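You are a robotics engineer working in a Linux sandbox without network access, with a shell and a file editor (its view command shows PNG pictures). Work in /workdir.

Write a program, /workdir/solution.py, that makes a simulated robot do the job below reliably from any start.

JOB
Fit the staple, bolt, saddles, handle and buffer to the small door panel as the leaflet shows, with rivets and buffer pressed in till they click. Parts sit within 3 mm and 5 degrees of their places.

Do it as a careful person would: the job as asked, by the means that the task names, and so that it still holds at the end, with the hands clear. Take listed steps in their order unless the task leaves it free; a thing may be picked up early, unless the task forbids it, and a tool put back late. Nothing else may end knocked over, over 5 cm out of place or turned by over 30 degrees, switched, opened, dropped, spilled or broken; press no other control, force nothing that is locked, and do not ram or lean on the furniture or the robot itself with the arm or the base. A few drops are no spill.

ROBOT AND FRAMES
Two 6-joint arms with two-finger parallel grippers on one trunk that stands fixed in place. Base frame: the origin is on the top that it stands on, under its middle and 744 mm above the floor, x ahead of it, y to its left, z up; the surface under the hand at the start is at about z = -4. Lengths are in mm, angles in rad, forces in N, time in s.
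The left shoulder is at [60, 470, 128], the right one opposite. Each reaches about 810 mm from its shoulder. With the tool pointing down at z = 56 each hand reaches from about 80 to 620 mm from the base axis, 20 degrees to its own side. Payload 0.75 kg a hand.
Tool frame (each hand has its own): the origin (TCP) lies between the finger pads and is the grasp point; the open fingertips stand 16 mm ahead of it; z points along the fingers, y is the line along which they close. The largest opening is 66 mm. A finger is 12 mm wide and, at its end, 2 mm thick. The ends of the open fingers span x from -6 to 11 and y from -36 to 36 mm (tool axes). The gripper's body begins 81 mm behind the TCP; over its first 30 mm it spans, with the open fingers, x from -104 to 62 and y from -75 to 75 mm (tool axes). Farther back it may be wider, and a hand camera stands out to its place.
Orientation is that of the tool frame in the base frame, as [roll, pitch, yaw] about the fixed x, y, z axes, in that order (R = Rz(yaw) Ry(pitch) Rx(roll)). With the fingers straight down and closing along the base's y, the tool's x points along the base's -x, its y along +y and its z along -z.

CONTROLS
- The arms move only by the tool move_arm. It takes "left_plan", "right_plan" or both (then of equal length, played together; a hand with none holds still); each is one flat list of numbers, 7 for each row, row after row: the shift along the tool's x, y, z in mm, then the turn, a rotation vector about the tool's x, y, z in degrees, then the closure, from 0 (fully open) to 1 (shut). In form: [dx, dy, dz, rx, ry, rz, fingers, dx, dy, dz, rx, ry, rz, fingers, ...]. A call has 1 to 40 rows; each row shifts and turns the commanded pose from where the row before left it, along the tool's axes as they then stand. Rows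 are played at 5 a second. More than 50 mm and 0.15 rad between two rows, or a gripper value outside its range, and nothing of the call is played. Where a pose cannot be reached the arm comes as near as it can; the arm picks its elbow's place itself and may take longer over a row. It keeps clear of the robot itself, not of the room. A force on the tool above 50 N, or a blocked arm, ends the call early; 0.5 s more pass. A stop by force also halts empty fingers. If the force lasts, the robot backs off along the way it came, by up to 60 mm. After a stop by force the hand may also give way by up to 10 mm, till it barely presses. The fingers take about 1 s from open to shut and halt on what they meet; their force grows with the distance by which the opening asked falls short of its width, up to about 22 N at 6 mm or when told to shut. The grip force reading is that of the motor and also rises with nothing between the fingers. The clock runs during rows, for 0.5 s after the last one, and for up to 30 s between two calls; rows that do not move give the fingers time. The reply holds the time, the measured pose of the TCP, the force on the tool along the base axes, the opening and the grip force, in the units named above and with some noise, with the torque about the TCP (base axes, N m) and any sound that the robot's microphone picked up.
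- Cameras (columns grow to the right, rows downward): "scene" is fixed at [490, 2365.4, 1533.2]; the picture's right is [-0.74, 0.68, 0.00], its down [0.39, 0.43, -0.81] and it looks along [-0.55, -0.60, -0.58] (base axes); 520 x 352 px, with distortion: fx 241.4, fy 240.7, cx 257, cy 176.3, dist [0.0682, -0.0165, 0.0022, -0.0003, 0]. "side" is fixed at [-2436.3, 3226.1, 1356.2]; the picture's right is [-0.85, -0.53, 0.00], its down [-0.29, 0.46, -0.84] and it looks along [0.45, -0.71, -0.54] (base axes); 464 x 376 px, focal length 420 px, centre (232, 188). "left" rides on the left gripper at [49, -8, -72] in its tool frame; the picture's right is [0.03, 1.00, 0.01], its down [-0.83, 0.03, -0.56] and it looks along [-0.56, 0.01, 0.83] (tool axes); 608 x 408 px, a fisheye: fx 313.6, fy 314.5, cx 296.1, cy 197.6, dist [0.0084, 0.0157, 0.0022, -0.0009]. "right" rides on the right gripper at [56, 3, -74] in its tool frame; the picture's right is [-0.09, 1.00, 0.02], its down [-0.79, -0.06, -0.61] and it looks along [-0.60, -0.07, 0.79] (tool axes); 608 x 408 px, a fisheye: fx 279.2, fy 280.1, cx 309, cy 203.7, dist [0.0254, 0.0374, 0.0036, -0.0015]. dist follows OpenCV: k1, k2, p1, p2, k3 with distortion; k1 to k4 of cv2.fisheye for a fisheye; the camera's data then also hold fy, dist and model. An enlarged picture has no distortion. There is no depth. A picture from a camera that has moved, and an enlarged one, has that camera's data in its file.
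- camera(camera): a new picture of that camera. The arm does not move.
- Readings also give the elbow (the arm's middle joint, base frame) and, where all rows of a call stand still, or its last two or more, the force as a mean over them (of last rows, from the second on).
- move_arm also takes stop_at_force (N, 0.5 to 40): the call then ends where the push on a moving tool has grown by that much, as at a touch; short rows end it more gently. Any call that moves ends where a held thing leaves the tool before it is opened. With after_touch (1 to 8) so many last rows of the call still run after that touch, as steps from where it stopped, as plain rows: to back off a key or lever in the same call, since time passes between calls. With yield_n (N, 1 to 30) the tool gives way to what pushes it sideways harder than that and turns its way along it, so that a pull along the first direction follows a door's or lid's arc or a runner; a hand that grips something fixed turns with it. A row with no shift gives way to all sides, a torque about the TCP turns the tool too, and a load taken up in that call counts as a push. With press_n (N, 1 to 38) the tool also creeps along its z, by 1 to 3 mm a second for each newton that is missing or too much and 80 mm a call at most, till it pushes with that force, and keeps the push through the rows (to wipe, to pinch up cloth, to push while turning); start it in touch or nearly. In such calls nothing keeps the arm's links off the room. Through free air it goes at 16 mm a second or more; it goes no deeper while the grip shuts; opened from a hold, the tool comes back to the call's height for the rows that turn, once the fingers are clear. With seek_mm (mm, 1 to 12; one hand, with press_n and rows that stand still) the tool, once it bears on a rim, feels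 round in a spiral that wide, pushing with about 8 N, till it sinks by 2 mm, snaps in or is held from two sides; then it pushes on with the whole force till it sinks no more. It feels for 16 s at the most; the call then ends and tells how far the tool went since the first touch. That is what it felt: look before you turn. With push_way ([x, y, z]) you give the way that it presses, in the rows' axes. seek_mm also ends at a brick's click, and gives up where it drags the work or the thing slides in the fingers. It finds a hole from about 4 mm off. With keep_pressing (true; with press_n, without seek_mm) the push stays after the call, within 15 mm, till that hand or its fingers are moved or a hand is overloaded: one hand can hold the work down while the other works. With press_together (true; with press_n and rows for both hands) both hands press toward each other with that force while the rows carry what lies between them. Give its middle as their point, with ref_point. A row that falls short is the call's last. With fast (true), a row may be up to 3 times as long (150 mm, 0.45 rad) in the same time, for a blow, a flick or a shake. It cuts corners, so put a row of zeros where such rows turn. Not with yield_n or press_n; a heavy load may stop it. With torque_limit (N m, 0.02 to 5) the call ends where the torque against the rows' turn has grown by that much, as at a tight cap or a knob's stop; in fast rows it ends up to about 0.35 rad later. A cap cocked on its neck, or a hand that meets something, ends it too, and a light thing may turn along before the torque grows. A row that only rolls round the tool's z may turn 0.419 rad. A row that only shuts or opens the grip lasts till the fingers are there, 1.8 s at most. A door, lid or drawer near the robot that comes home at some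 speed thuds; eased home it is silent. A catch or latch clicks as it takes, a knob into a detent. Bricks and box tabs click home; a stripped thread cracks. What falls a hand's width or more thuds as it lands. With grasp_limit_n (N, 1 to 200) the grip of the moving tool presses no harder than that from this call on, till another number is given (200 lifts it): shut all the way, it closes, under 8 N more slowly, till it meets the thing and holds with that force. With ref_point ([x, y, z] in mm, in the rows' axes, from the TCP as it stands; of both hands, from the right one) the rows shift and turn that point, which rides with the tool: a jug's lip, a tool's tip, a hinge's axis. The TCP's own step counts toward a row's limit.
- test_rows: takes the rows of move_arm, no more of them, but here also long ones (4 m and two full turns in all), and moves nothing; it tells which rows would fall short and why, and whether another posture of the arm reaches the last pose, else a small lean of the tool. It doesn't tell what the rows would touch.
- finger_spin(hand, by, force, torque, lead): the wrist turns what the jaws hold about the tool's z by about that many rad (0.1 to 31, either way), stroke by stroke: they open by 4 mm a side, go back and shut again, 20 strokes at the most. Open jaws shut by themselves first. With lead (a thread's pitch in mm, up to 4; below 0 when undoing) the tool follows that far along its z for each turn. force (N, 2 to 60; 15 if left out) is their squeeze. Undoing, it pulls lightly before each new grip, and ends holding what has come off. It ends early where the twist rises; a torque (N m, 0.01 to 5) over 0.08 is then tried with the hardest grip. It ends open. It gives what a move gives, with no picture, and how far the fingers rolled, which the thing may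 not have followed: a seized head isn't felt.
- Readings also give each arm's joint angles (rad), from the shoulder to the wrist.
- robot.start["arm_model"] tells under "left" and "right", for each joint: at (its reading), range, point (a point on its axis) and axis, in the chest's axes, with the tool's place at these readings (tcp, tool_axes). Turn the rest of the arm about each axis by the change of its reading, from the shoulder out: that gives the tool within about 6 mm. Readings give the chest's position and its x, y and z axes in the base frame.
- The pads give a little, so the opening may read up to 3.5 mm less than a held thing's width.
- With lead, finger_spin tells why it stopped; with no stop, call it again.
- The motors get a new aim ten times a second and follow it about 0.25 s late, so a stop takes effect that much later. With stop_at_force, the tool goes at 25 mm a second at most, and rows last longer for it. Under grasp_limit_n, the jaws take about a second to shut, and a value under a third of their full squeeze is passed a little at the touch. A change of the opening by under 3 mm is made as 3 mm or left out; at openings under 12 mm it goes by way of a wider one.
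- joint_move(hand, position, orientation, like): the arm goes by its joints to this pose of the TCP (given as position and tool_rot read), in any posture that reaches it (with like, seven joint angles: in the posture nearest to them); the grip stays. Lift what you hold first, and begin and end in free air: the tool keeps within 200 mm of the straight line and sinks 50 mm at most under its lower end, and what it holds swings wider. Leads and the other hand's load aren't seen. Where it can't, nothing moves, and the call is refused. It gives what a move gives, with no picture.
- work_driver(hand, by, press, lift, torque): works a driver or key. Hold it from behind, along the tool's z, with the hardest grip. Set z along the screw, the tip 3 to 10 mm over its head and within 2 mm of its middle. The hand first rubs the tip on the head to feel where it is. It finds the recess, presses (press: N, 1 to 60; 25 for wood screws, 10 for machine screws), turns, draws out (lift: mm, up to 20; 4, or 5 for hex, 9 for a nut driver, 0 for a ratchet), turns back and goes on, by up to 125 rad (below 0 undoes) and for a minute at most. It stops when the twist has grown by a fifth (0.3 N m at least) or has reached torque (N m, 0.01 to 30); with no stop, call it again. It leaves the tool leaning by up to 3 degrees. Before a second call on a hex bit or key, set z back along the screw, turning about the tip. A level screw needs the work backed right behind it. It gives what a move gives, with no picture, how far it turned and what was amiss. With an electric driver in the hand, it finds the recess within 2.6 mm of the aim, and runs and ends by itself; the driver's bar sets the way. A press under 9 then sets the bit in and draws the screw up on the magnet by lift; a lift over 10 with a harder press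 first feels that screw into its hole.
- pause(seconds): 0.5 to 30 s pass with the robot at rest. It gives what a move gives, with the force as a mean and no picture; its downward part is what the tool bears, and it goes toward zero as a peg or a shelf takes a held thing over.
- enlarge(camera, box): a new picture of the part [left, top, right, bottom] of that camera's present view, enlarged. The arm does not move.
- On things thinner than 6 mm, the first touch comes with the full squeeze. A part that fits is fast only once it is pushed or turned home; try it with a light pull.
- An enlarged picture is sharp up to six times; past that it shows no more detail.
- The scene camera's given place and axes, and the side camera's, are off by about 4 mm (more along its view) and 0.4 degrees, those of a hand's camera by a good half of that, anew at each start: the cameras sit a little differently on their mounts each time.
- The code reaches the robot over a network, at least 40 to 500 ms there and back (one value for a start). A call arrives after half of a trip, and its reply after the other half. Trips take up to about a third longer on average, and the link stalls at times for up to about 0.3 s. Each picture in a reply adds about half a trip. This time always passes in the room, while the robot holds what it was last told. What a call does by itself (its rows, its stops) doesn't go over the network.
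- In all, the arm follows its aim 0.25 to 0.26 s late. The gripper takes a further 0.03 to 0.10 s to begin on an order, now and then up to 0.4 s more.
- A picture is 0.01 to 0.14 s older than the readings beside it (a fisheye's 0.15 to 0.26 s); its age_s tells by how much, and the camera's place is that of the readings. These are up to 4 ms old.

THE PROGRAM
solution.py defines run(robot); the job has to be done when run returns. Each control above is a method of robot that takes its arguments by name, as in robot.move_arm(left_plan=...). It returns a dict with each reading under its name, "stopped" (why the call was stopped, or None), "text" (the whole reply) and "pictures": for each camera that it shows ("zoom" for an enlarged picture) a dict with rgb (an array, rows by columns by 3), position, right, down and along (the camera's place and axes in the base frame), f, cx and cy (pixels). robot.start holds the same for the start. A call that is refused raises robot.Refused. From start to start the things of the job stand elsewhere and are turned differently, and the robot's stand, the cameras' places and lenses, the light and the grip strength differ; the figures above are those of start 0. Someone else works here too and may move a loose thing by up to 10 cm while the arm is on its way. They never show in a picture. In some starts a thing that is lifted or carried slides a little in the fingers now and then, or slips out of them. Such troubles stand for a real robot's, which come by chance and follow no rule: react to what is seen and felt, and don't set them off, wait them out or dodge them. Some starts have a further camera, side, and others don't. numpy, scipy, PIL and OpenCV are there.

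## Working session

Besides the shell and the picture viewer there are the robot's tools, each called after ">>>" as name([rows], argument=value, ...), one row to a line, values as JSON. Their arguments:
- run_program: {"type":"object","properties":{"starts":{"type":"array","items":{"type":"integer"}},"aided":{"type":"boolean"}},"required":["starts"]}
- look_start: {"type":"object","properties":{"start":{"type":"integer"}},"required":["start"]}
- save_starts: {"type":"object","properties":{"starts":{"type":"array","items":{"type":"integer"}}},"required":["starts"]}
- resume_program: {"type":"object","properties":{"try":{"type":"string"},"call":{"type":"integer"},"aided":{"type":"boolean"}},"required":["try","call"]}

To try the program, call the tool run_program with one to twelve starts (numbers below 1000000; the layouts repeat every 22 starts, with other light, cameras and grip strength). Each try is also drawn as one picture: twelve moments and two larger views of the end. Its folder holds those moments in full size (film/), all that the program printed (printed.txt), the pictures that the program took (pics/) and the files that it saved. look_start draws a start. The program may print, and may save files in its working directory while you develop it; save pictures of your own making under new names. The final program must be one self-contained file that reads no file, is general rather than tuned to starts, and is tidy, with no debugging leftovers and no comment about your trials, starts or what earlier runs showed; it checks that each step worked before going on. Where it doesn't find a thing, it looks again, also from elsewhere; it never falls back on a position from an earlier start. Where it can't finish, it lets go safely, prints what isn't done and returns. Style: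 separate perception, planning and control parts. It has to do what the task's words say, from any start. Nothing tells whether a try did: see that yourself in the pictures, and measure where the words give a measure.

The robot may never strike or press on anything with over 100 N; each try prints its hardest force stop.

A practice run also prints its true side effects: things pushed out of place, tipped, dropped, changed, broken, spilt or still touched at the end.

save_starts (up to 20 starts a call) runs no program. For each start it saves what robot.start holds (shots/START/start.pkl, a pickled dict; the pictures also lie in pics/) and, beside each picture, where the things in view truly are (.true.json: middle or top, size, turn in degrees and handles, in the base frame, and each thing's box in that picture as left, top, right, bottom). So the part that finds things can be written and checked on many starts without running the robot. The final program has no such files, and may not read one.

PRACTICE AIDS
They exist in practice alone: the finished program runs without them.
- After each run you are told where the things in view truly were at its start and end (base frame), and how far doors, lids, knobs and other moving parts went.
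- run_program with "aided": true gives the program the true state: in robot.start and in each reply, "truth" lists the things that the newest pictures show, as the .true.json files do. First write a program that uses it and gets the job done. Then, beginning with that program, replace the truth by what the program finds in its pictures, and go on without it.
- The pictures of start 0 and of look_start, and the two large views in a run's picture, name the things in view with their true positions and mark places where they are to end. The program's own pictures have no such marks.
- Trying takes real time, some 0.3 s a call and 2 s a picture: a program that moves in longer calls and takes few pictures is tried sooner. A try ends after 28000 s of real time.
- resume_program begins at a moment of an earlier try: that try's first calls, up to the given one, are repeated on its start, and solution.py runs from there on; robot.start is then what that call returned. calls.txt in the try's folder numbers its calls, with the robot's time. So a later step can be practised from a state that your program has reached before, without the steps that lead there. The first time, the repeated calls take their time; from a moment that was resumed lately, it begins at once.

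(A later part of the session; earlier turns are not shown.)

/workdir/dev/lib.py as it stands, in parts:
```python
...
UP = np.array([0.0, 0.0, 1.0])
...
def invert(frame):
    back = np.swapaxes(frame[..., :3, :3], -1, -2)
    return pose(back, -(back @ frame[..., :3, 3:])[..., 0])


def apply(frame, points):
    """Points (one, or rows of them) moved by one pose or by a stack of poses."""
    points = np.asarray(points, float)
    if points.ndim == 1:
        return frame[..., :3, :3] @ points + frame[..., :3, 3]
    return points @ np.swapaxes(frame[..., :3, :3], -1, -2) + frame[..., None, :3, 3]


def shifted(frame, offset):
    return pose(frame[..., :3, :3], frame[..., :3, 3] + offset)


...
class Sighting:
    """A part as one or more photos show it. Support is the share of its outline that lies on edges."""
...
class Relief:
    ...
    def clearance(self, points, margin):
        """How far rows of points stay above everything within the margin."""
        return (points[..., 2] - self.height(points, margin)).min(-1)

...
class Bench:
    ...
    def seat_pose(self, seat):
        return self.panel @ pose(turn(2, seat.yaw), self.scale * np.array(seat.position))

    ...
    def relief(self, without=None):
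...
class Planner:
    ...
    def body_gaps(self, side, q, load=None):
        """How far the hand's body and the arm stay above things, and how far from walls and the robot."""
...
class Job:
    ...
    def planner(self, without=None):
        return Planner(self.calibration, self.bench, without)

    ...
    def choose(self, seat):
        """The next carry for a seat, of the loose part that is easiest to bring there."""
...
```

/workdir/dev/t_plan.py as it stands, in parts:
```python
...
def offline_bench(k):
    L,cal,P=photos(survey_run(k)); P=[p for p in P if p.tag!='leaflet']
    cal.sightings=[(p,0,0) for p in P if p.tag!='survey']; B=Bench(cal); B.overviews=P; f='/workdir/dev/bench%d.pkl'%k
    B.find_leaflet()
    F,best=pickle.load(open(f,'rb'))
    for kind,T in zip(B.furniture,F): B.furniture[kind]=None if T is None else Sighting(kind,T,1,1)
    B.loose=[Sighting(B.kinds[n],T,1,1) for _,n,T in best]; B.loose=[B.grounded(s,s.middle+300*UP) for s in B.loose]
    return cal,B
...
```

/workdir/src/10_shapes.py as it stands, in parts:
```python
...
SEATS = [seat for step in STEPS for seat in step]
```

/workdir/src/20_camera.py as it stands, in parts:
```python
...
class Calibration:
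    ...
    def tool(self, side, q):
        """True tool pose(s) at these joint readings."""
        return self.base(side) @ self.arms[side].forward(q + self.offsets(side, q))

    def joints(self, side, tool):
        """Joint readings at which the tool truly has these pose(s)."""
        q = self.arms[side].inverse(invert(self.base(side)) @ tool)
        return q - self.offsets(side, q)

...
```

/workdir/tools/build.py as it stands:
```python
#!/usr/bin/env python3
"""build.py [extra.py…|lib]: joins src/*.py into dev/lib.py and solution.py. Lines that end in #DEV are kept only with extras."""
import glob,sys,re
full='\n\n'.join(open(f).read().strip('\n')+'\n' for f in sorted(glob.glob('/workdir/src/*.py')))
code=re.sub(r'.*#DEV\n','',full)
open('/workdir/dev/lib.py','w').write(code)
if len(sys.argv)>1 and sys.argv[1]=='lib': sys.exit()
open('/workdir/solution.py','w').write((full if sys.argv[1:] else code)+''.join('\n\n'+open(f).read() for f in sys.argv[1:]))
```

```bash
    def report(self):
        for seat in self.open_seats():
            state = "has not clicked" if self.bench and seat in self.bench.fitted else "is not fitted"
            print(f"Not done: part {SEATS.index(seat) + 1} of {len(SEATS)}, a {seat.name}, {state}.")
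        if not self.open_seats():
            print("All parts are fitted, and the rivets and the buffer have clicked.")


def run(robot):
    job = Job(robot)
    try:
        job.assemble()
    finally:
        job.withdraw()
        job.report()
''')
sub(J,'''class Job:
''','''@dataclass
class Load:
    """The part in the working hand: the carry that it was taken for, and its pose in the tool's frame."""
    move: Move
    held: np.ndarray


class Job:
    PATIENCE = 14   # tries for one seat
''')
sub(J,'''        self.calibration = Calibration(robot.start)
''','''        self.robot, self.calibration = robot, Calibration(robot.start)
''')
sub(J,'''        self.bench = None
        self.busy = None
''','''        self.bench, self.surveyed = None, False
        self.busy = None        # the side that is not parked
        self.load = None
        self.hint = None        # where a missing part was last
        self.failed = []        # pairs of side and grip that led to a setback
        self.clicked = set()
''')
sub(S,'''        return finger_points(self.width + 5, self.opening)
''','''        return finger_points(self.width + 5, self.opening)

    def fits(self, width):
        """Whether shut fingers read as if they held the part in this way; their pads give."""
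        return max(self.width - 5, 0.2 * self.width) < width < self.width + 2
''')
E
python3 /tmp/e.py
cat > dev/devjob.py <<'E'
"""development only: appended to the program; records, checkpoints, overlays"""
import sys,time,pickle,os,traceback; sys.path.insert(0,'/workdir/dev')
from devlog import *
from PIL import Image
def say(*a):
    if not REC: return print(*a)
    with open('notes.txt','a') as f: print('[%d]'%len(REC.log),*[str(x).replace('np.float64','').replace('np.float32','').replace('np.','') for x in a],file=f)
def tw(T): return (to_twist(T)/[1,1,1,DEG,DEG,DEG]).round(2)
class _P(pickle.Pickler):
    def persistent_id(s,o):
        if isinstance(o,Rec): return 'robot'
        if isinstance(o,Seat): return 'seat%d'%SEATS.index(o)
        if isinstance(o,type) and globals().get(o.__name__) is o: return 'cls'+o.__name__
        if isinstance(o,np.ndarray) and o.ndim==3 and o.dtype==np.uint8: return 'rgb%d,%d'%o.shape[:2]
class _U(pickle.Unpickler):
    def persistent_load(s,k):
        if k[:3]=='rgb': return np.zeros(eval(k[3:])+(3,),np.uint8)
        return REC if k=='robot' else SEATS[int(k[4:])] if k[:4]=='seat' else globals()[k[3:]]
def checkpoint(job,tag=''):
    if not job.bench: return
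    keep=job.bench.overviews,job.calibration.sightings
    def bare(p):
        p=copy.copy(p); p._streaks={}
        for k in ('tone','hidden','grain'): p.__dict__.pop(k,None)
        return p
    job.bench.overviews=[bare(next(p for p in keep[0] if p.side==s)) for s in SIDES]
    job.calibration.sightings=[(bare(p),a,b) for p,a,b in keep[1]]; job.tag=tag
    _P(open('job%d.pkl'%len(REC.log),'wb')).dump(job); say('checkpoint',tag,'wall %.0f'%(time.time()-REC.t0))
    job.bench.overviews,job.calibration.sightings=keep
def restore(f):
    job=_U(open(f,'rb')).load(); B=job.bench; B.kinds=catalogue(B.scale)
    for p in B.loose+list(B.fitted.values()): p.kind=B.kinds[p.kind.name]
    return job
def shot(p,things,tag):
    if not REC: return
    im=p.rgb.copy()
    for t in things:
        if t is None: continue
        for u in outline(p,t.kind,t.pose,160)[1]: cv2.circle(im,tuple(np.round(u*16).astype(int)),12,(0,255,0),-1,cv2.LINE_AA,4)
    if p.camera[2,1]>0: im=im[::-1,::-1]
    Image.fromarray(im).save('v%04d_%s.jpg'%(len(REC.log),tag),quality=88)
class Enough(BaseException): pass
SETBACKS=[0]; LIMIT=dict(setbacks=12,wall=1700)
def watchdog():
    SETBACKS[0]+=1
    if SETBACKS[0]>LIMIT['setbacks'] or time.time()-REC.t0>LIMIT['wall']: raise Enough()
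REC=None
MARKS=[]
RESUME=None
def run(robot):
    global REC
    REC=robot=Rec(robot)
    try:
        job=restore(RESUME) if RESUME else Job(robot)
        if RESUME and job.tag=='upset': job.recover()
        job.assemble(); job.withdraw(); job.report(); say('END open',len(job.open_seats()))
    except Enough: say('END gave up')
    except Exception: say('END crash',traceback.format_exc())
    finally: robot.save()
E
cat > dev/t_plan.py <<'E'
import sys,time; sys.path.insert(0,'/workdir/dev')
from data import *
def offline_bench(k):
    L,cal,P=photos(survey_run(k)); P=[p for p in P if p.tag!='leaflet']
    cal.sightings=[(p,0,0) for p in P if p.tag!='survey']; B=Bench(cal); B.overviews=P; f='/workdir/dev/bench%d.pkl'%k
    B.find_leaflet()
    F,best=pickle.load(open(f,'rb'))
    for kind,T in zip(B.furniture,F): B.furniture[kind]=None if T is None else Sighting(kind,T,1,1)
    B.loose=[Sighting(B.kinds[n],T,1,1) for _,n,T in best]; B.loose=[B.grounded(s,s.middle+300*UP) for s in B.loose]
    return cal,B
if __name__=='__main__':
  for k in map(int,sys.argv[1:]):
    cal,B=offline_bench(k); print(k,[x.name for x in B.missing()],end=' '); t0=time.time()
    job=Job.__new__(Job); job.calibration,job.bench,job.failed=cal,B,[]
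    for seat in SEATS:
        o=seat.name[:3]+':'
        for it in range(4):
            try: m=job.choose(seat)
            except Setback as e: o+='FAIL%s'%job.hint; m=None; break
            part=m.part; pl=job.planner(part)
            tl=lambda T:np.arccos(-(T@m.grip.tool)[2,2])/DEG
            o+='%s%.0f(%d,%d)'%(m.side[0],m.cost,tl(part.pose),tl(m.target))
            try: o+='.'*(len(pl.route(m.side,*cal.joints(m.side,shifted(np.array([part.pose,m.target])@m.grip.tool,40*UP)),m.grip.width,apply(invert(m.grip.tool),part.kind.probes)))>3)
            except Setback: o+='NOROUTE'
            part.pose=m.target
            if m.final: break
            o+='>'
        print(o,end=' ')
        if m: B.loose.remove(part)
        B.fitted[seat]=Sighting(B.kinds[seat.name],B.seat_pose(seat),1,1)
    print('%.0fs'%(time.time()-t0))
E
python3 tools/build.py dev/devjob.py; export OMP_NUM_THREADS=1; (python3 dev/t_plan.py 0 1 2 3 4 5 > /tmp/o1 2>&1 & python3 dev/t_plan.py 6 7 8 9 10 11 > /tmp/o2 2>&1; wait); cat /tmp/o1 /tmp/o2
```

```text
Traceback (most recent call last):
  File "/workdir/dev/t_plan.py", line 13, in <module>
    cal,B=offline_bench(k); print(k,[x.name for x in B.missing()],end=' '); t0=time.time()
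          ~~~~~~~~~~~~~^^^
  File "/workdir/dev/t_plan.py", line 9, in offline_bench
    B.loose=[Sighting(B.kinds[n],T,1,1) for _,n,T in best]; B.loose=[B.grounded(s,s.middle+300*UP) for s in B.loose]
                                                                     ~~~~~~~~~~^^^^^^^^^^^^^^^^^^^
  File "/workdir/dev/lib.py", line 1129, in grounded
    frame = shifted(seen.pose, -(gap < 3) * gap * ray / ray[2])
                               ^^^^^^^^^^
TypeError: The numpy boolean negative, the `-` operator, is not supported, use the `~` operator or the logical_not function instead.
Traceback (most recent call last):
  File "/workdir/dev/t_plan.py", line 13, in <module>
    cal,B=offline_bench(k); print(k,[x.name for x in B.missing()],end=' '); t0=time.time()
          ~~~~~~~~~~~~~^^^
  File "/workdir/dev/t_plan.py", line 9, in offline_bench
    B.loose=[Sighting(B.kinds[n],T,1,1) for _,n,T in best]; B.loose=[B.grounded(s,s.middle+300*UP) for s in B.loose]
                                                                     ~~~~~~~~~~^^^^^^^^^^^^^^^^^^^
  File "/workdir/dev/lib.py", line 1129, in grounded
    frame = shifted(seen.pose, -(gap < 3) * gap * ray / ray[2])
                               ^^^^^^^^^^
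TypeError: The numpy boolean negative, the `-` operator, is not supported, use the `~` operator or the logical_not function instead.
```

```bash
cd /workdir; sed -i 's|-(gap < 3) \* gap \* ray / ray\[2\]|-gap * (gap < 3) * ray / ray[2]|' src/40_bench.py; python3 tools/build.py dev/devjob.py; export OMP_NUM_THREADS=1; (python3 dev/t_plan.py 0 1 2 3 4 5 > /tmp/o1 2>&1 & python3 dev/t_plan.py 6 7 8 9 10 11 > /tmp/o2 2>&1; wait); cat /tmp/o1 /tmp/o2
```

```text
/workdir/dev/t_plan.py:21: RuntimeWarning: invalid value encountered in arccos
  tl=lambda T:np.arccos(-(T@m.grip.tool)[2,2])/DEG
0 [] sta:r1(0,0) riv:r3(34,44) riv:r3(29,49) bol:l10(44,40) sad:r1(0,0) sad:r1(0,0) riv:r3(29,49) riv:r3(33,44) riv:r4(23,54) riv:r9(14,14)>r3(33,44) han:l1(0,0) Traceback (most recent call last):
  File "/workdir/dev/t_plan.py", line 22, in <module>
    o+='%s%.0f(%d,%d)'%(m.side[0],m.cost,tl(part.pose),tl(m.target))
       ~~~~~~~~~~~~~~~^~~~~~~~~~~~~~~~~~~~~~~~~~~~~~~~~~~~~~~~~~~~~~
ValueError: cannot convert float NaN to integer
/workdir/dev/t_plan.py:21: RuntimeWarning: invalid value encountered in arccos
  tl=lambda T:np.arccos(-(T@m.grip.tool)[2,2])/DEG
6 [] sta:r1(0,0) riv:r3(34,44)NOROUTE riv:r3(24,54) bol:l2(5,9). sad:r1(10,10) sad:r1(0,0) riv:r4(23,54). riv:r4(29,49) riv:r3(33,44) riv:r3(34,44) han:l1(0,0) riv:r9(14,14)>l3(28,49) riv:r8(15,14)>r2(28,49) buf:r8(0,0)>r3(35,54) 6s
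7 [] sta:r1(0,0) riv:r3(29,49) riv:r3(24,54) bol:FAIL[411.04 296.84   1.79] sad:r1(10,9) sad:r1(9,9) riv:r5(28,49) riv:r4(29,49) riv:r4(29,49) riv:r9(14,14)>r3(33,44) han:l1(0,0) Traceback (most recent call last):
  File "/workdir/dev/t_plan.py", line 22, in <module>
    o+='%s%.0f(%d,%d)'%(m.side[0],m.cost,tl(part.pose),tl(m.target))
       ~~~~~~~~~~~~~~~^~~~~~~~~~~~~~~~~~~~~~~~~~~~~~~~~~~~~~~~~~~~~~
ValueError: cannot convert float NaN to integer
```

```bash
cd /workdir; sed -i 's|np.arccos(-(T@m.grip.tool)\[2,2\])|np.arccos(min(1,-(T@m.grip.tool)[2,2]))|' dev/t_plan.py; export OMP_NUM_THREADS=1; (python3 dev/t_plan.py 0 1 2 3 4 5 > /tmp/o1 2>&1 & python3 dev/t_plan.py 6 7 8 9 10 11 > /tmp/o2 2>&1; wait); cat /tmp/o1 /tmp/o2 | sed 's/ riv:[rl][2-5]([0-9,]*) / ~ /g; s/ riv:[rl][2-5]([0-9,]*) / ~ /g'
```

```text
0 [] sta:r1(0,0) ~ ~ bol:l10(44,40) sad:r1(0,0) sad:r1(0,0) ~ ~ ~ riv:r9(14,14)>r3(33,44) han:l1(0,0) riv:r15(0,0)>r4(28,49) riv:FAIL[ 211.75 -364.77   -0.96] buf:r3(35,54) 6s
1 [] sta:r1(0,0) ~ ~ bol:l1(20,19) sad:r1(10,9) sad:r1(0,0) ~ ~ ~ riv:r6(23,54) han:l1(0,0) riv:r8(0,0)>l3(28,49) riv:l8(15,14)>l2(28,49) buf:r3(34,54) 6s
2 [] sta:r1(0,0) ~ ~ bol:l3(32,29). sad:r1(0,0) sad:r2(19,19) ~ ~ ~ ~ han:l1(0,0) riv:r9(0,0)>l3(28,49) riv:l9(15,14)>l2(28,49) buf:r3(35,54) 4s
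3 [] sta:r1(0,0) riv:r3(29,49)NOROUTE ~ bol:l5(11,9) sad:r1(10,9). sad:l2(20,20) ~ ~ ~ riv:r13(15,14)NOROUTE>r3(33,44) han:l1(0,0) riv:r9(0,0)>l3(28,49) riv:r8(15,14)>r2(28,49) buf:r3(35,54) 6s
4 [] sta:r1(0,0) ~ ~ bol:l1(7,9) sad:r1(9,9) sad:r1(10,10) ~ ~ ~ ~ han:l1(0,0) riv:r8(0,0)>l3(28,49) riv:r6(23,54) buf:r9(0,0)>r3(35,54) 5s
5 [] sta:r1(0,0) ~ ~ bol:l3(27,29) sad:r1(10,9) sad:r1(19,20) ~ ~ riv:r9(0,0)>r3(33,44) riv:r8(14,14)>r3(33,44) han:l1(0,0) riv:r9(0,0)>l3(33,44) riv:l9(29,29)>l2(28,49) buf:r8(0,0)>r3(35,54) 7s
6 [] sta:r1(0,0) riv:r3(34,44)NOROUTE ~ bol:l2(5,9). sad:r1(10,10) sad:r1(0,0) riv:r4(23,54). ~ ~ ~ han:l1(0,0) riv:r9(14,14)>l3(28,49) riv:r8(15,14)>r2(28,49) buf:r8(0,0)>r3(35,54) 6s
7 [] sta:r1(0,0) ~ ~ bol:FAIL[411.04 296.84   1.79] sad:r1(10,9) sad:r1(9,9) ~ ~ ~ riv:r9(14,14)>r3(33,44) han:l1(0,0) riv:r9(0,0)>l3(33,44) riv:r8(0,0)>r2(28,49) buf:r9(15,15)>r3(35,54) 7s
8 [] sta:r1(20,19) ~ ~ bol:l2(27,29) sad:r1(9,9) sad:r1(0,0) ~ ~ ~ ~ han:l1(0,0) riv:r8(0,0)>l3(33,44) ~ buf:r8(0,0)>r3(35,54) 5s
9 [] sta:r1(0,0) ~ ~ bol:l8(4,0) sad:r1(10,10) sad:r1(9,9) riv:r8(0,0)>r3(28,49). riv:r8(0,0)>r3(33,44) riv:r8(0,0)>r2(28,49) riv:r13(15,14)>r3(33,44) han:l1(0,0) riv:r10(14,14)>r4(28,49). riv:r17(15,14)>r2(28,49) buf:r3(34,54) 13s
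10 [] sta:r1(0,0) ~ ~ bol:l1(2,0) sad:r1(10,9) sad:r1(0,0) ~ ~ ~ riv:r9(15,14)>r3(33,44) han:l2(30,29) riv:r9(15,14)>l3(23,54) riv:r8(0,0)>r2(28,49) buf:r8(0,0)>r3(35,54) 7s
11 [] sta:r1(9,9) ~ ~ bol:l5(34,29)NOROUTE sad:r1(0,0) sad:r1(0,0) ~ ~ ~ ~ han:l1(10,9) riv:r11(14,14)>l5(28,49) riv:r9(0,0)>r2(28,49) buf:r4(34,54) 6s
```

```bash
cd /workdir; cat > /tmp/a.py <<'E'
import sys; sys.path.insert(0,'/workdir/dev')
from t_plan import *
for k,idx in ((3,1),(6,1),(11,3)):
    cal,B=offline_bench(k)
    job=Job.__new__(Job); job.calibration,job.bench,job.failed=cal,B,[]
    for seat in SEATS[:idx+1]:
        m=job.choose(seat); B.loose.remove(m.part)
        if seat is not SEATS[idx]: B.fitted[seat]=Sighting(B.kinds[seat.name],B.seat_pose(seat),1,1)
    pl=job.planner(); a,b=cal.joints(m.side,shifted(np.array([m.part.pose,m.target])@m.grip.tool,40*UP)); print(k,m.side,m.part.middle,a,b)
    load=apply(invert(m.grip.tool),m.part.kind.probes); arm=cal.arms[m.side]
    di=lambda q:np.array([q[0], -0.1, 1.55, 0, 1.5, q[5]])
    for path in ([a,b],[a,di(a),di(b),b]):
        q=np.vstack([np.linspace(x,y,8 if len(path)>2 else 16) for x,y in zip(path,path[1:])]); ab,be=pl.body_gaps(m.side,q,load)
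        print(' above',ab.round().astype(int)); print(' beside',be.round().astype(int)); print(' tips',pl.relief.clearance(apply(cal.tool(m.side,q),load),10).round().astype(int))
E
OMP_NUM_THREADS=1 python3 /tmp/a.py
```

```text
3 right [  71.66 -158.71   -3.12] [ 1.8   0.25  1.98 -0.37  1.31 -0.71] [ 1.46  0.61  1.42 -0.76  1.55  2.13]
 above [  78 -826 -828 -828 -796 -678 -678 -682 -684   76   78   81   85   81   78   70]
 beside [63 63 63 63 63 63 63 63 63 63 63 63 63 62 58 54]
 tips [40 42 43 45 46 47 47 30 23 21 22 23 24 25 20 28]
 above [  78   29   71 -702 -658  205  251  334  334 -521 -520  334  334  332  332  332  332  302  271  234  196  158  120   70]
 beside [63 63 63 63 63 63 63 52 52 51 51 51 50 50 50 50 50 56 56 55 55 55 54 54]
 tips [ 40  64  90 118 149 182 217 252 252 252 252 252 252 253 254 255 255 223 192 135 107  80  50  28]
6 right [  97.78 -131.95   -6.04] [ 1.83  0.31  1.94 -0.63  1.23 -0.86] [ 1.5   0.55  1.48 -0.85  1.37  2.  ]
 above [  65 -840 -836 -839 -806 -686 -684   77   78   79   82   87   86   73   84   65]
 beside [63 63 63 63 63 63 63 63 63 63 63 63 63 63 63 61]
 tips [40 42 43 44 45 27 25 18 19 19 20 21 23 24 25 27]
 above [  65   15   59  105  153  204  309  342  342 -516 -518  341  340  336  328  329  329  303  271  236  198  163  114   65]
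 beside [63 63 63 63 63 63 63 51 51 50 50 50 50 50 50 50 50 57 57 58 59 59 60 61]
 tips [ 40  64  90 118 149 182 218 256 256 256 256 256 257 258 259 260 260 227 195 148 107  80  52  27]
11 left [491.09 267.27   3.79] [0.42 0.96 0.74 0.07 2.01 0.31] [ 1.29  1.    0.54 -0.56  1.37 -1.92]
 above [68  3  0 22 50 81 81 76 77 79 72 55 60 75 77 91]
 beside [27 33 39 41 44 49 55 62 61 61 63 63 63 63 63 62]
 tips [35 26 17 18 12 10 11  2 -4 -1  1  4 10 18 11 20]
 above [ 68 123 176 220 257 293 321 338 338 337 336 338 338 332 334 337 337 311 294 261 222 187 143  91]
 beside [27 35 42 49 55 61 63 63 63 63 63 63 63 63 63 58 58 58 59 59 60 61 61 62]
 tips [ 35  77 115 138 169 202 223 240 240 245 247 248 243 234 239 239 239 230 189 165 138  92  55  20]
```

>>> run_program(starts=[0,1,2,3,4,5,6,7,8,9,10,11], aided=true)

```text
start 0: the program ran to its end; ended at 212 s after 113 calls; force stops 0; side effects: none; picture: runs/024_start0/film.png
truly, at the start (base frame, mm): wide-footed staple middle [24.0, -176.0, 8.0], turned -69.0 degrees; heavy hasp bolt middle [416.0, 237.0, 14.0], turned 94.0 degrees; bolt saddle middle [279.0, -486.0, 2.0], turned -23.0 degrees; bolt saddle middle [398.0, -383.0, 2.0], turned -130.0 degrees; pull handle middle [100.0, 195.0, 13.0], turned 59.0 degrees; brass rivet middle [428.0, -196.0, 0.0], turned 35.0 degrees; brass rivet middle [454.0, -277.0, 0.0], turned -32.0 degrees; brass rivet middle [215.0, -363.0, 0.0], turned -117.0 degrees; brass rivet middle [405.0, -266.0, 0.0], turned 146.0 degrees; brass rivet middle [336.0, -314.0, 0.0], turned 22.0 degrees; brass rivet middle [446.0, -428.0, 0.0], turned 90.0 degrees; brass rivet middle [139.0, -81.0, 0.0], turned -55.0 degrees; rubber buffer middle [195.0, -282.0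, 4.0], turned 107.0 degrees; small door panel middle [315.0, -86.0, 15.0], turned -94.0 degrees; door leaflet middle [617.0, -23.0, 139.0], turned -94.0 degrees
truly, at the end (base frame, mm): wide-footed staple middle [295.0, -140.0, 37.0], turned -94.0 degrees; heavy hasp bolt middle [416.0, 237.0, 14.0], turned 94.0 degrees; bolt saddle middle [279.0, -486.0, 2.0], turned -23.0 degrees; bolt saddle middle [398.0, -383.0, 2.0], turned -130.0 degrees; pull handle middle [100.0, 195.0, 13.0], turned 59.0 degrees; brass rivet middle [454.0, -277.0, 0.0], turned -32.0 degrees; brass rivet middle [215.0, -363.0, 0.0], turned -117.0 degrees; brass rivet middle [405.0, -266.0, 0.0], turned 146.0 degrees; brass rivet middle [336.0, -314.0, 0.0], turned 22.0 degrees; brass rivet middle [446.0, -428.0, 0.0], turned 90.0 degrees; brass rivet middle [139.0, -81.0, 0.0], turned -55.0 degrees; rubber buffer middle [195.0, -282.0, 4.0], turned 107.0 degrees; small door panel middle [315.0, -86.0, 15.0], turned -94.0 degrees; hinge carton middle [297.0, 674.0, 4.0], turned -14.0 degrees

start 1: the program ran to its end; ended at 1619 s after 766 calls; force stops 0; side effects: none; picture: runs/024_start1/film.png
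truly, at the start (base frame, mm): wide-footed staple middle [396.0, -223.0, 7.0], turned -134.0 degrees; heavy hasp bolt middle [365.0, 413.0, 3.0], turned 111.0 degrees; bolt saddle middle [411.0, -444.0, 1.0], turned 8.0 degrees; bolt saddle middle [139.0, -220.0, 1.0], turned -161.0 degrees; pull handle middle [460.0, 192.0, 13.0], turned -10.0 degrees; brass rivet middle [551.0, -364.0, -1.0], turned 98.0 degrees; brass rivet middle [152.0, -348.0, -1.0], turned -116.0 degrees; brass rivet middle [474.0, 58.0, -1.0], turned 105.0 degrees; brass rivet middle [485.0, -30.0, -1.0], turned -21.0 degrees; brass rivet middle [481.0, -198.0, -1.0], turned -27.0 degrees; brass rivet middle [422.0, -290.0, -1.0], turned 102.0 degrees; brass rivet middle [191.0, -145.0, -1.0], turned 63.0 degrees; brass rivet middle [503.0, -360.0, -1.0], turned -32.0 degrees; rubber buffer middle [238.0, -203.0, 4.0], turned 166.0 degrees
truly, at the end (base frame, mm): wide-footed staple middle [307.0, -43.0, 37.0], turned 96.0 degrees; heavy hasp bolt middle [321.0, -47.0, 30.0], turned -83.0 degrees; bolt saddle middle [363.0, -87.0, 31.0], turned -83.0 degrees; bolt saddle middle [350.0, 21.0, 31.0], turned 97.0 degrees; pull handle middle [306.0, 98.0, 42.0], turned -83.0 degrees; brass rivet middle [340.0, -90.0, 20.0], turned -128.0 degrees; brass rivet middle [359.0, 104.0, 20.0], turned 43.0 degrees; brass rivet middle [304.0, -20.0, 20.0], turned 179.0 degrees; brass rivet middle [328.0, 18.0, 20.0], turned -147.0 degrees; brass rivet middle [254.0, 91.0, 20.0], turned 166.0 degrees; brass rivet middle [309.0, -67.0, 20.0], turned -95.0 degrees; rubber buffer middle [260.0, -95.0, 26.0], turned 178.0 degrees; small door panel middle [316.0, 15.0, 14.0], turned -83.0 degrees
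Setback: the right arm stopped in row 8 (right hand): the held thing left the tool; the commanded pose is now the measured one
Setback: the rivet is no longer where it was
Setback: the rivet cannot be seated as it sits in the hand
All parts are fitted, and the rivets and the buffer have clicked.

start 2: the program ran to its end; ended at 624 s after 309 calls; force stops 0; side effects: none; picture: runs/024_start2/film.png
truly, at the start (base frame, mm): wide-footed staple middle [261.0, -213.0, 4.0], turned -6.0 degrees; heavy hasp bolt middle [513.0, 385.0, -3.0], turned 126.0 degrees; bolt saddle middle [140.0, -362.0, -2.0], turned -101.0 degrees; bolt saddle middle [78.0, -145.0, -2.0], turned -140.0 degrees; pull handle middle [124.0, 228.0, 9.0], turned -92.0 degrees; brass rivet middle [456.0, -153.0, -5.0], turned -88.0 degrees; brass rivet middle [136.0, -286.0, -5.0], turned -173.0 degrees; brass rivet middle [408.0, -212.0, -5.0], turned 32.0 degrees; brass rivet middle [528.0, -280.0, -5.0], turned 28.0 degrees; brass rivet middle [446.0, 17.0, -5.0], turned 126.0 degrees; brass rivet middle [199.0, -416.0, -5.0], turned 176.0 degrees; brass rivet middle [359.0, -259.0, -5.0], turned -11.0 degrees; brass rivet middle [534.0, -320.0, -5.0], turned 31.0 degrees; rubber buffer middle [425.0, -302.0, 0.0], turned -69.0 degrees; hinge carton middle [174.0, 723.0, 1.0], turned 173.0 degrees
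truly, at the end (base frame, mm): heavy hasp bolt middle [294.0, -87.0, 25.0], turned -87.0 degrees; pull handle middle [124.0, 228.0, 9.0], turned -92.0 degrees; brass rivet middle [456.0, -153.0, -5.0], turned -88.0 degrees; brass rivet middle [136.0, -286.0, -5.0], turned -173.0 degrees; brass rivet middle [279.0, -59.0, 16.0], turned 140.0 degrees; brass rivet middle [281.0, -104.0, 16.0], turned -71.0 degrees; brass rivet middle [446.0, 17.0, -5.0], turned 126.0 degrees; brass rivet middle [355.0, -215.0, -4.0], turned 60.0 degrees; brass rivet middle [534.0, -320.0, -5.0], turned 31.0 degrees; small door panel middle [293.0, -26.0, 10.0], turned -87.0 degrees; hinge carton middle [174.0, 723.0, 1.0], turned 173.0 degrees
Setback: the right arm stopped in row 16 (right hand): the held thing left the tool; the commanded pose is now the measured one

start 3: the program ran to its end; ended at 1340 s after 631 calls; force stops 0; side effects: none; picture: runs/024_start3/film.png
truly, at the start (base frame, mm): wide-footed staple middle [329.0, -250.0, 6.0], turned -10.0 degrees; heavy hasp bolt middle [409.0, 311.0, 7.0], turned -75.0 degrees; bolt saddle middle [420.0, 37.0, 0.0], turned 142.0 degrees; bolt saddle middle [436.0, -359.0, 0.0], turned 151.0 degrees; pull handle middle [251.0, 272.0, 11.0], turned 37.0 degrees; brass rivet middle [385.0, -227.0, -3.0], turned -76.0 degrees; brass rivet middle [397.0, -285.0, -3.0], turned -158.0 degrees; brass rivet middle [299.0, -392.0, -3.0], turned 133.0 degrees; brass rivet middle [307.0, -350.0, -3.0], turned -96.0 degrees; brass rivet middle [315.0, -521.0, -3.0], turned -173.0 degrees; brass rivet middle [350.0, -413.0, -3.0], turned -110.0 degrees; hinge carton middle [273.0, 738.0, 16.0], turned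 -16.0 degrees
truly, at the end (base frame, mm): wide-footed staple middle [246.0, -75.0, 33.0], turned 84.0 degrees; heavy hasp bolt middle [259.0, -81.0, 27.0], turned -96.0 degrees; bolt saddle middle [300.0, -24.0, 28.0], turned 84.0 degrees; bolt saddle middle [289.0, -127.0, 28.0], turned -96.0 degrees; pull handle middle [279.0, 55.0, 39.0], turned -97.0 degrees; brass rivet middle [317.0, -222.0, -3.0], turned 101.0 degrees; brass rivet middle [397.0, -285.0, -3.0], turned -158.0 degrees; rubber buffer middle [27.0, -322.0, 2.0], turned 60.0 degrees; hinge carton middle [273.0, 738.0, 16.0], turned -16.0 degrees; small door panel middle [268.0, -22.0, 12.0], turned -96.0 degrees
Setback: the staple is no longer where it was
Setback: the rivet is no longer where it was
Not done: part 12 of 14, a rivet, is not fitted.
Not done: part 13 of 14, a rivet, is not fitted.
Not done: part 14 of 14, a buffer, is not fitted.

start 4: the program ran to its end; ended at 1057 s after 570 calls; force stops 0; side effects: none; picture: runs/024_start4/film.png
truly, at the start (base frame, mm): wide-footed staple middle [274.0, -403.0, 3.0], turned -160.0 degrees; heavy hasp bolt middle [73.0, 206.0, -4.0], turned -67.0 degrees; bolt saddle middle [403.0, -237.0, -3.0], turned -52.0 degrees; pull handle middle [291.0, 266.0, 8.0], turned -11.0 degrees; brass rivet middle [203.0, -170.0, -6.0], turned -86.0 degrees; brass rivet middle [238.0, -315.0, -6.0], turned 94.0 degrees; brass rivet middle [217.0, -98.0, -5.0], turned -43.0 degrees; brass rivet middle [501.0, -314.0, -6.0], turned -65.0 degrees; brass rivet middle [424.0, -156.0, -5.0], turned -144.0 degrees; brass rivet middle [386.0, -193.0, -5.0], turned 110.0 degrees; brass rivet middle [485.0, 137.0, -5.0],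 turned -73.0 degrees; brass rivet middle [167.0, -122.0, -5.0], turned 177.0 degrees; rubber buffer middle [504.0, -203.0, -1.0], turned -10.0 degrees; hinge carton middle [206.0, 775.0, -1.0], turned -6.0 degrees
truly, at the end (base frame, mm): wide-footed staple middle [320.0, -32.0, 31.0], turned -86.0 degrees; heavy hasp bolt middle [334.0, -37.0, 25.0], turned -86.0 degrees; bolt saddle middle [372.0, -76.0, 26.0], turned 94.0 degrees; bolt saddle middle [365.0, 28.0, 26.0], turned -86.0 degrees; pull handle middle [327.0, 104.0, 36.0], turned -86.0 degrees; brass rivet middle [351.0, -78.0, 15.0], turned 164.0 degrees; brass rivet middle [318.0, -9.0, 15.0], turned 168.0 degrees; rubber buffer middle [273.0, -79.0, 21.0], turned 170.0 degrees; small door panel middle [332.0, 25.0, 10.0], turned -86.0 degrees
All parts are fitted, and the rivets and the buffer have clicked.

start 5: the program ran to its end; ended at 1176 s after 674 calls; force stops 0; side effects: none; picture: runs/024_start5/film.png
truly, at the start (base frame, mm): wide-footed staple middle [366.0, -347.0, 10.0], turned -113.0 degrees; heavy hasp bolt middle [427.0, 297.0, 10.0], turned -167.0 degrees; bolt saddle middle [80.0, -108.0, 4.0], turned 12.0 degrees; bolt saddle middle [515.0, -228.0, 4.0], turned -169.0 degrees; pull handle middle [112.0, 145.0, 15.0], turned -151.0 degrees; brass rivet middle [173.0, -101.0, 2.0], turned 79.0 degrees; brass rivet middle [459.0, -273.0, 2.0], turned 14.0 degrees; brass rivet middle [235.0, -278.0, 2.0], turned -32.0 degrees; brass rivet middle [481.0, -22.0, 2.0], turned 115.0 degrees; brass rivet middle [142.0, -257.0, 2.0], turned 27.0 degrees; brass rivet middle [522.0, -302.0, 2.0], turned -153.0 degrees; brass rivet middle [368.0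, -227.0, 2.0], turned -62.0 degrees; brass rivet middle [422.0, -275.0, 2.0], turned -14.0 degrees; rubber buffer middle [404.0, -223.0, 6.0], turned -135.0 degrees; hinge carton middle [226.0, 730.0, 6.0], turned -8.0 degrees; small door panel middle [328.0, -23.0, 17.0], turned -88.0 degrees
truly, at the end (base frame, mm): wide-footed staple middle [315.0, -77.0, 38.0], turned 92.0 degrees; heavy hasp bolt middle [329.0, -82.0, 32.0], turned -88.0 degrees; bolt saddle middle [365.0, -124.0, 32.0], turned 93.0 degrees; bolt saddle middle [361.0, -20.0, 32.0], turned -88.0 degrees; pull handle middle [326.0, 57.0, 43.0], turned 92.0 degrees; brass rivet middle [344.0, -125.0, 22.0], turned 166.0 degrees; brass rivet middle [383.0, -19.0, 22.0], turned 168.0 degrees; brass rivet middle [314.0, -55.0, 22.0], turned 178.0 degrees; brass rivet middle [376.0, 59.0, 22.0], turned -19.0 degrees; brass rivet middle [275.0, 55.0, 22.0], turned 147.0 degrees; rubber buffer middle [266.0, -124.0, 28.0], turned -172.0 degrees; hinge carton middle [226.0, 730.0, 6.0], turned -8.0 degrees; small door panel middle [329.0, -22.0, 17.0], turned -88.0 degrees
Setback: the grip on the rivet failed
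Setback: no bolt that can be gripped is in sight
Setback: the saddle is no longer where it was
Setback: the left arm stopped in row 5 (left hand): the held thing left the tool; the commanded pose is now the measured one
All parts are fitted, and the rivets and the buffer have clicked.

start 6: the program ran to its end; ended at 1272 s after 687 calls; force stops 1, the hardest at 52 N; side effects: none; picture: runs/024_start6/film.png
truly, at the start (base frame, mm): wide-footed staple middle [455.0, -334.0, 3.0], turned -131.0 degrees; heavy hasp bolt middle [302.0, 460.0, -4.0], turned -159.0 degrees; bolt saddle middle [33.0, -259.0, -3.0], turned 173.0 degrees; bolt saddle middle [137.0, -249.0, -3.0], turned 69.0 degrees; pull handle middle [226.0, 273.0, 8.0], turned 38.0 degrees; brass rivet middle [352.0, -280.0, -6.0], turned 115.0 degrees; brass rivet middle [179.0, -360.0, -6.0], turned 57.0 degrees; brass rivet middle [396.0, -216.0, -6.0], turned -76.0 degrees; brass rivet middle [296.0, -204.0, -6.0], turned -11.0 degrees; brass rivet middle [506.0, -382.0, -6.0], turned -105.0 degrees; brass rivet middle [408.0, -297.0, -6.0], turned 100.0 degrees; brass rivet middle [103.0, -134.0, -6.0], turned -11.0 degrees; brass rivet middle [414.0, -412.0, -6.0], turned 127.0 degrees; rubber buffer middle [357.0, -243.0, -1.0], turned -118.0 degrees; small door panel middle [266.0, -11.0, 10.0], turned -88.0 degrees; door leaflet middle [531.0, 5.0, 124.0], turned -89.0 degrees
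truly, at the end (base frame, mm): wide-footed staple middle [252.0, -68.0, 32.0], turned -88.0 degrees; heavy hasp bolt middle [266.0, -73.0, 26.0], turned -88.0 degrees; bolt saddle middle [304.0, -116.0, 26.0], turned 92.0 degrees; bolt saddle middle [301.0, -7.0, 26.0], turned 92.0 degrees; pull handle middle [263.0, 72.0, 38.0], turned -88.0 degrees; brass rivet middle [100.0, 19.0, -6.0], turned 154.0 degrees; rubber buffer middle [357.0, -243.0, -1.0], turned -118.0 degrees; small door panel middle [266.0, -10.0, 10.0], turned -88.0 degrees; door leaflet middle [531.0, 5.0, 124.0], turned -89.0 degrees
Setback: the rivet is not in its seat
Setback: the grip on the staple failed
Setback: the right arm stopped in row 1 (right hand): the force on the tool passed its limit at 52 N (the readings are from after the stop); the commanded pose is now the measured one
Setback: the saddle is no longer where it was

start 7: the program ran to its end; ended at 1399 s after 611 calls; force stops 0; side effects: none; picture: runs/024_start7/film.png
truly, at the start (base frame, mm): wide-footed staple middle [440.0, -276.0, 7.0], turned -71.0 degrees; heavy hasp bolt middle [412.0, 294.0, 3.0], turned 118.0 degrees; bolt saddle middle [169.0, -296.0, 1.0], turned 79.0 degrees; bolt saddle middle [537.0, -371.0, 1.0], turned -119.0 degrees; pull handle middle [183.0, 222.0, 12.0], turned 1.0 degrees; brass rivet middle [184.0, -176.0, -1.0], turned -14.0 degrees; brass rivet middle [325.0, -405.0, -1.0], turned 39.0 degrees; brass rivet middle [439.0, -358.0, -1.0], turned -80.0 degrees; brass rivet middle [349.0, -453.0, -1.0], turned 143.0 degrees; brass rivet middle [414.0, -221.0, -1.0], turned -48.0 degrees; brass rivet middle [469.0, -76.0, -1.0], turned 82.0 degrees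; brass rivet middle [139.0, -132.0, -1.0], turned 161.0 degrees; brass rivet middle [122.0, -329.0, -1.0], turned 15.0 degrees; rubber buffer middle [224.0, -434.0, 3.0], turned 126.0 degrees; hinge carton middle [180.0, 727.0, 4.0], turned -6.0 degrees
truly, at the end (base frame, mm): wide-footed staple middle [295.0, -77.0, 35.0], turned 94.0 degrees; heavy hasp bolt middle [309.0, -80.0, 29.0], turned -86.0 degrees; bolt saddle middle [340.0, -18.0, 29.0], turned -86.0 degrees; bolt saddle middle [347.0, -121.0, 29.0], turned 94.0 degrees; pull handle middle [301.0, 57.0, 40.0], turned -86.0 degrees; brass rivet middle [305.0, -389.0, -1.0], turned -75.0 degrees; brass rivet middle [294.0, -55.0, 19.0], turned 169.0 degrees; rubber buffer middle [224.0, -434.0, 3.0], turned 126.0 degrees; small door panel middle [307.0, -22.0, 14.0], turned -86.0 degrees; hinge carton middle [180.0, 727.0, 4.0], turned -6.0 degrees
Setback: no bolt that can be gripped is in sight
Setback: no bolt that can be gripped is in sight
Setback: no bolt that can be gripped is in sight
Setback: no bolt that can be gripped is in sight
Setback: the right arm stopped in row 3 (right hand): the held thing left the tool; the commanded pose is now the measured one
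Setback: the bolt is no longer where it was
Setback: the rivet is no longer where it was
Setback: the grip on the rivet failed
Setback: no rivet that can be gripped is in sight
Setback: no rivet that can be gripped is in sight
Setback: no rivet that can be gripped is in sight
Setback: no rivet that can be gripped is in sight
Setback: no rivet that can be gripped is in sight

start 8: the program ran to its end; ended at 1554 s after 722 calls; force stops 0; side effects: none; picture: runs/024_start8/film.png
truly, at the start (base frame, mm): wide-footed staple middle [161.0, -370.0, 13.0], turned -73.0 degrees; heavy hasp bolt middle [432.0, 306.0, 15.0], turned 94.0 degrees; bolt saddle middle [497.0, -339.0, 6.0], turned -128.0 degrees; bolt saddle middle [45.0, -169.0, 6.0], turned -136.0 degrees; pull handle middle [180.0, 282.0, 18.0], turned -120.0 degrees; brass rivet middle [491.0, -267.0, 3.0], turned -48.0 degrees; brass rivet middle [124.0, -75.0, 3.0], turned 175.0 degrees; brass rivet middle [406.0, -357.0, 3.0], turned 71.0 degrees; brass rivet middle [389.0, -312.0, 3.0], turned 88.0 degrees; brass rivet middle [406.0, -276.0, 3.0], turned -81.0 degrees; brass rivet middle [518.0, -133.0, 3.0], turned 6.0 degrees; brass rivet middle [450.0, -207.0, 3.0], turned -97.0 degrees; rubber buffer middle [196.0, -215.0, 8.0], turned 35.0 degrees
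truly, at the end (base frame, mm): wide-footed staple middle [311.0, -54.0, 44.0], turned 96.0 degrees; heavy hasp bolt middle [327.0, -58.0, 37.0], turned -84.0 degrees; bolt saddle middle [371.0, -101.0, 38.0], turned -84.0 degrees; bolt saddle middle [358.0, 16.0, 38.0], turned 96.0 degrees; pull handle middle [311.0, 99.0, 50.0], turned 97.0 degrees; brass rivet middle [255.0, 92.0, 26.0], turned -160.0 degrees; brass rivet middle [308.0, -28.0, 26.0], turned 150.0 degrees; brass rivet middle [347.0, -103.0, 26.0], turned -168.0 degrees; brass rivet middle [313.0, -78.0, 26.0], turned -98.0 degrees; rubber buffer middle [260.0, -109.0, 33.0], turned -166.0 degrees; small door panel middle [321.0, 10.0, 20.0], turned -84.0 degrees; hinge carton middle [162.0, 754.0, 7.0], turned -4.0 degrees
Setback: the rivet did not click
Setback: the rivet did not click
All parts are fitted, and the rivets and the buffer have clicked.

start 9: the program ran to its end; ended at 1491 s after 719 calls; force stops 0; side effects: none; picture: runs/024_start9/film.png
truly, at the start (base frame, mm): wide-footed staple middle [368.0, -280.0, 9.0], turned -26.0 degrees; heavy hasp bolt middle [380.0, 296.0, 6.0], turned -1.0 degrees; bolt saddle middle [226.0, -506.0, 3.0], turned -177.0 degrees; bolt saddle middle [39.0, -288.0, 3.0], turned 149.0 degrees; pull handle middle [127.0, 245.0, 14.0], turned 156.0 degrees; brass rivet middle [234.0, -222.0, 0.0], turned -55.0 degrees; brass rivet middle [277.0, -225.0, 0.0], turned -47.0 degrees; brass rivet middle [398.0, -197.0, 0.0], turned -44.0 degrees; brass rivet middle [375.0, -141.0, 0.0], turned 157.0 degrees; brass rivet middle [356.0, -226.0, 1.0], turned 165.0 degrees; brass rivet middle [341.0, -489.0, 1.0], turned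 27.0 degrees; brass rivet middle [204.0, -312.0, 1.0], turned 108.0 degrees; rubber buffer middle [249.0, -393.0, 5.0], turned -31.0 degrees; hinge carton middle [251.0, 730.0, 5.0], turned -17.0 degrees
truly, at the end (base frame, mm): wide-footed staple middle [216.0, -83.0, 38.0], turned 83.0 degrees; heavy hasp bolt middle [230.0, -89.0, 32.0], turned -97.0 degrees; bolt saddle middle [261.0, -139.0, 32.0], turned -96.0 degrees; bolt saddle middle [274.0, -32.0, 32.0], turned -96.0 degrees; pull handle middle [249.0, 52.0, 44.0], turned 83.0 degrees; brass rivet middle [214.0, -107.0, 22.0], turned -86.0 degrees; brass rivet middle [239.0, -136.0, 22.0], turned -172.0 degrees; rubber buffer middle [160.0, -123.0, 28.0], turned -178.0 degrees; hinge carton middle [251.0, 730.0, 5.0], turned -17.0 degrees; small door panel middle [239.0, -29.0, 16.0], turned -97.0 degrees; door leaflet middle [545.0, -59.0, 138.0], turned -96.0 degrees
Setback: no bolt that can be gripped is in sight
All parts are fitted, and the rivets and the buffer have clicked.

start 10: the program ran to its end; ended at 1035 s after 607 calls; force stops 0; side effects: none; picture: runs/024_start10/film.png
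truly, at the start (base frame, mm): wide-footed staple middle [97.0, -205.0, 3.0], turned 46.0 degrees; heavy hasp bolt middle [367.0, 419.0, -2.0], turned -125.0 degrees; bolt saddle middle [341.0, -416.0, -3.0], turned -13.0 degrees; bolt saddle middle [457.0, -242.0, -3.0], turned -172.0 degrees; pull handle middle [190.0, 397.0, 9.0], turned -17.0 degrees; brass rivet middle [382.0, -201.0, -5.0], turned -119.0 degrees; brass rivet middle [337.0, -227.0, -5.0], turned -169.0 degrees; brass rivet middle [187.0, -213.0, -6.0], turned -44.0 degrees; brass rivet middle [332.0, -173.0, -5.0], turned -89.0 degrees; brass rivet middle [321.0, -334.0, -5.0], turned 90.0 degrees; brass rivet middle [231.0, -153.0, -5.0], turned -97.0 degrees; brass rivet middle [267.0, -159.0, -6.0], turned -126.0 degrees; brass rivet middle [179.0, -337.0, -5.0], turned 66.0 degrees; rubber buffer middle [513.0, -310.0, -1.0], turned 5.0 degrees; door leaflet middle [549.0, 103.0, 118.0], turned -89.0 degrees
truly, at the end (base frame, mm): wide-footed staple middle [251.0, -29.0, 32.0], turned 96.0 degrees; heavy hasp bolt middle [266.0, -33.0, 26.0], turned -84.0 degrees; bolt saddle middle [295.0, 35.0, 27.0], turned -84.0 degrees; bolt saddle middle [307.0, -72.0, 27.0], turned -84.0 degrees; pull handle middle [252.0, 112.0, 38.0], turned 96.0 degrees; brass rivet middle [102.0, 18.0, -5.0], turned 41.0 degrees; brass rivet middle [179.0, -337.0, -5.0], turned 66.0 degrees; rubber buffer middle [513.0, -310.0, -1.0], turned 5.0 degrees; small door panel middle [261.0, 30.0, 10.0], turned -84.0 degrees
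Setback: the saddle is no longer where it was
Setback: the handle does not go into its seat
Setback: the left arm stopped in row 7 (left hand): the held thing left the tool; the commanded pose is now the measured one
Setback: the grip on the handle failed
Setback: the grip on the handle failed
Setback: the handle is not in its seat

start 11: the program ran to its end; ended at 1725 s after 908 calls; force stops 0; side effects: none; picture: runs/024_start11/film.png
truly, at the start (base frame, mm): wide-footed staple middle [90.0, -279.0, 7.0], turned -26.0 degrees; heavy hasp bolt middle [490.0, 271.0, 3.0], turned 81.0 degrees; bolt saddle middle [438.0, -288.0, 1.0], turned -133.0 degrees; bolt saddle middle [354.0, -426.0, 1.0], turned -98.0 degrees; pull handle middle [236.0, 328.0, 12.0], turned -112.0 degrees; brass rivet middle [351.0, -364.0, -2.0], turned -134.0 degrees; brass rivet middle [483.0, -177.0, -2.0], turned -77.0 degrees; brass rivet middle [497.0, -118.0, -2.0], turned 153.0 degrees; brass rivet middle [353.0, -226.0, -2.0], turned -27.0 degrees; brass rivet middle [189.0, 37.0, -2.0], turned 133.0 degrees; brass rivet middle [135.0, -11.0, -2.0], turned -29.0 degrees; brass rivet middle [549.0, -312.0, -2.0], turned -29.0 degrees; brass rivet middle [383.0, -321.0, -2.0], turned -86.0 degrees; rubber buffer middle [159.0, -126.0, 3.0], turned -54.0 degrees; hinge carton middle [344.0, 723.0, 2.0], turned 164.0 degrees; brown mailer right inner wall middle [311.0, 854.0, -4.0], turned to 0.0 degrees (shut 90.0, open 0.0)
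truly, at the end (base frame, mm): wide-footed staple middle [314.0, -92.0, 35.0], turned 84.0 degrees; heavy hasp bolt middle [324.0, -99.0, 29.0], turned -100.0 degrees; bolt saddle middle [371.0, -40.0, 29.0], turned -97.0 degrees; bolt saddle middle [350.0, -160.0, 36.0], turned -109.0 degrees; pull handle middle [236.0, 328.0, 12.0], turned -112.0 degrees; brass rivet middle [317.0, -69.0, 19.0], turned 165.0 degrees; brass rivet middle [312.0, -115.0, 19.0], turned -88.0 degrees; brass rivet middle [375.0, -143.0, 31.0], turned 82.0 degrees; brass rivet middle [381.0, -148.0, 20.0], turned -49.0 degrees; brass rivet middle [392.0, -42.0, 19.0], turned -61.0 degrees; brass rivet middle [349.0, -37.0, 19.0], turned -166.0 degrees; brass rivet middle [326.0, -157.0, 30.0], turned 169.0 degrees; brass rivet middle [369.0, -171.0, 30.0], turned -46.0 degrees; rubber buffer middle [159.0, -126.0, 3.0], turned -54.0 degrees; small door panel middle [337.0, -38.0, 13.0], turned -96.0 degrees; door leaflet middle [650.0, -46.0, 134.0], turned -96.0 degrees
truly, parts that move: brown mailer right inner wall turns from 90 (shut) to 0 (open) degrees: 0 at the start, 0 to 0 on the way, 0 at the end
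Setback: the rivet did not click
Setback: the rivet does not go into its seat
Setback: the rivet is no longer where it was
Setback: the rivet is no longer where it was
```

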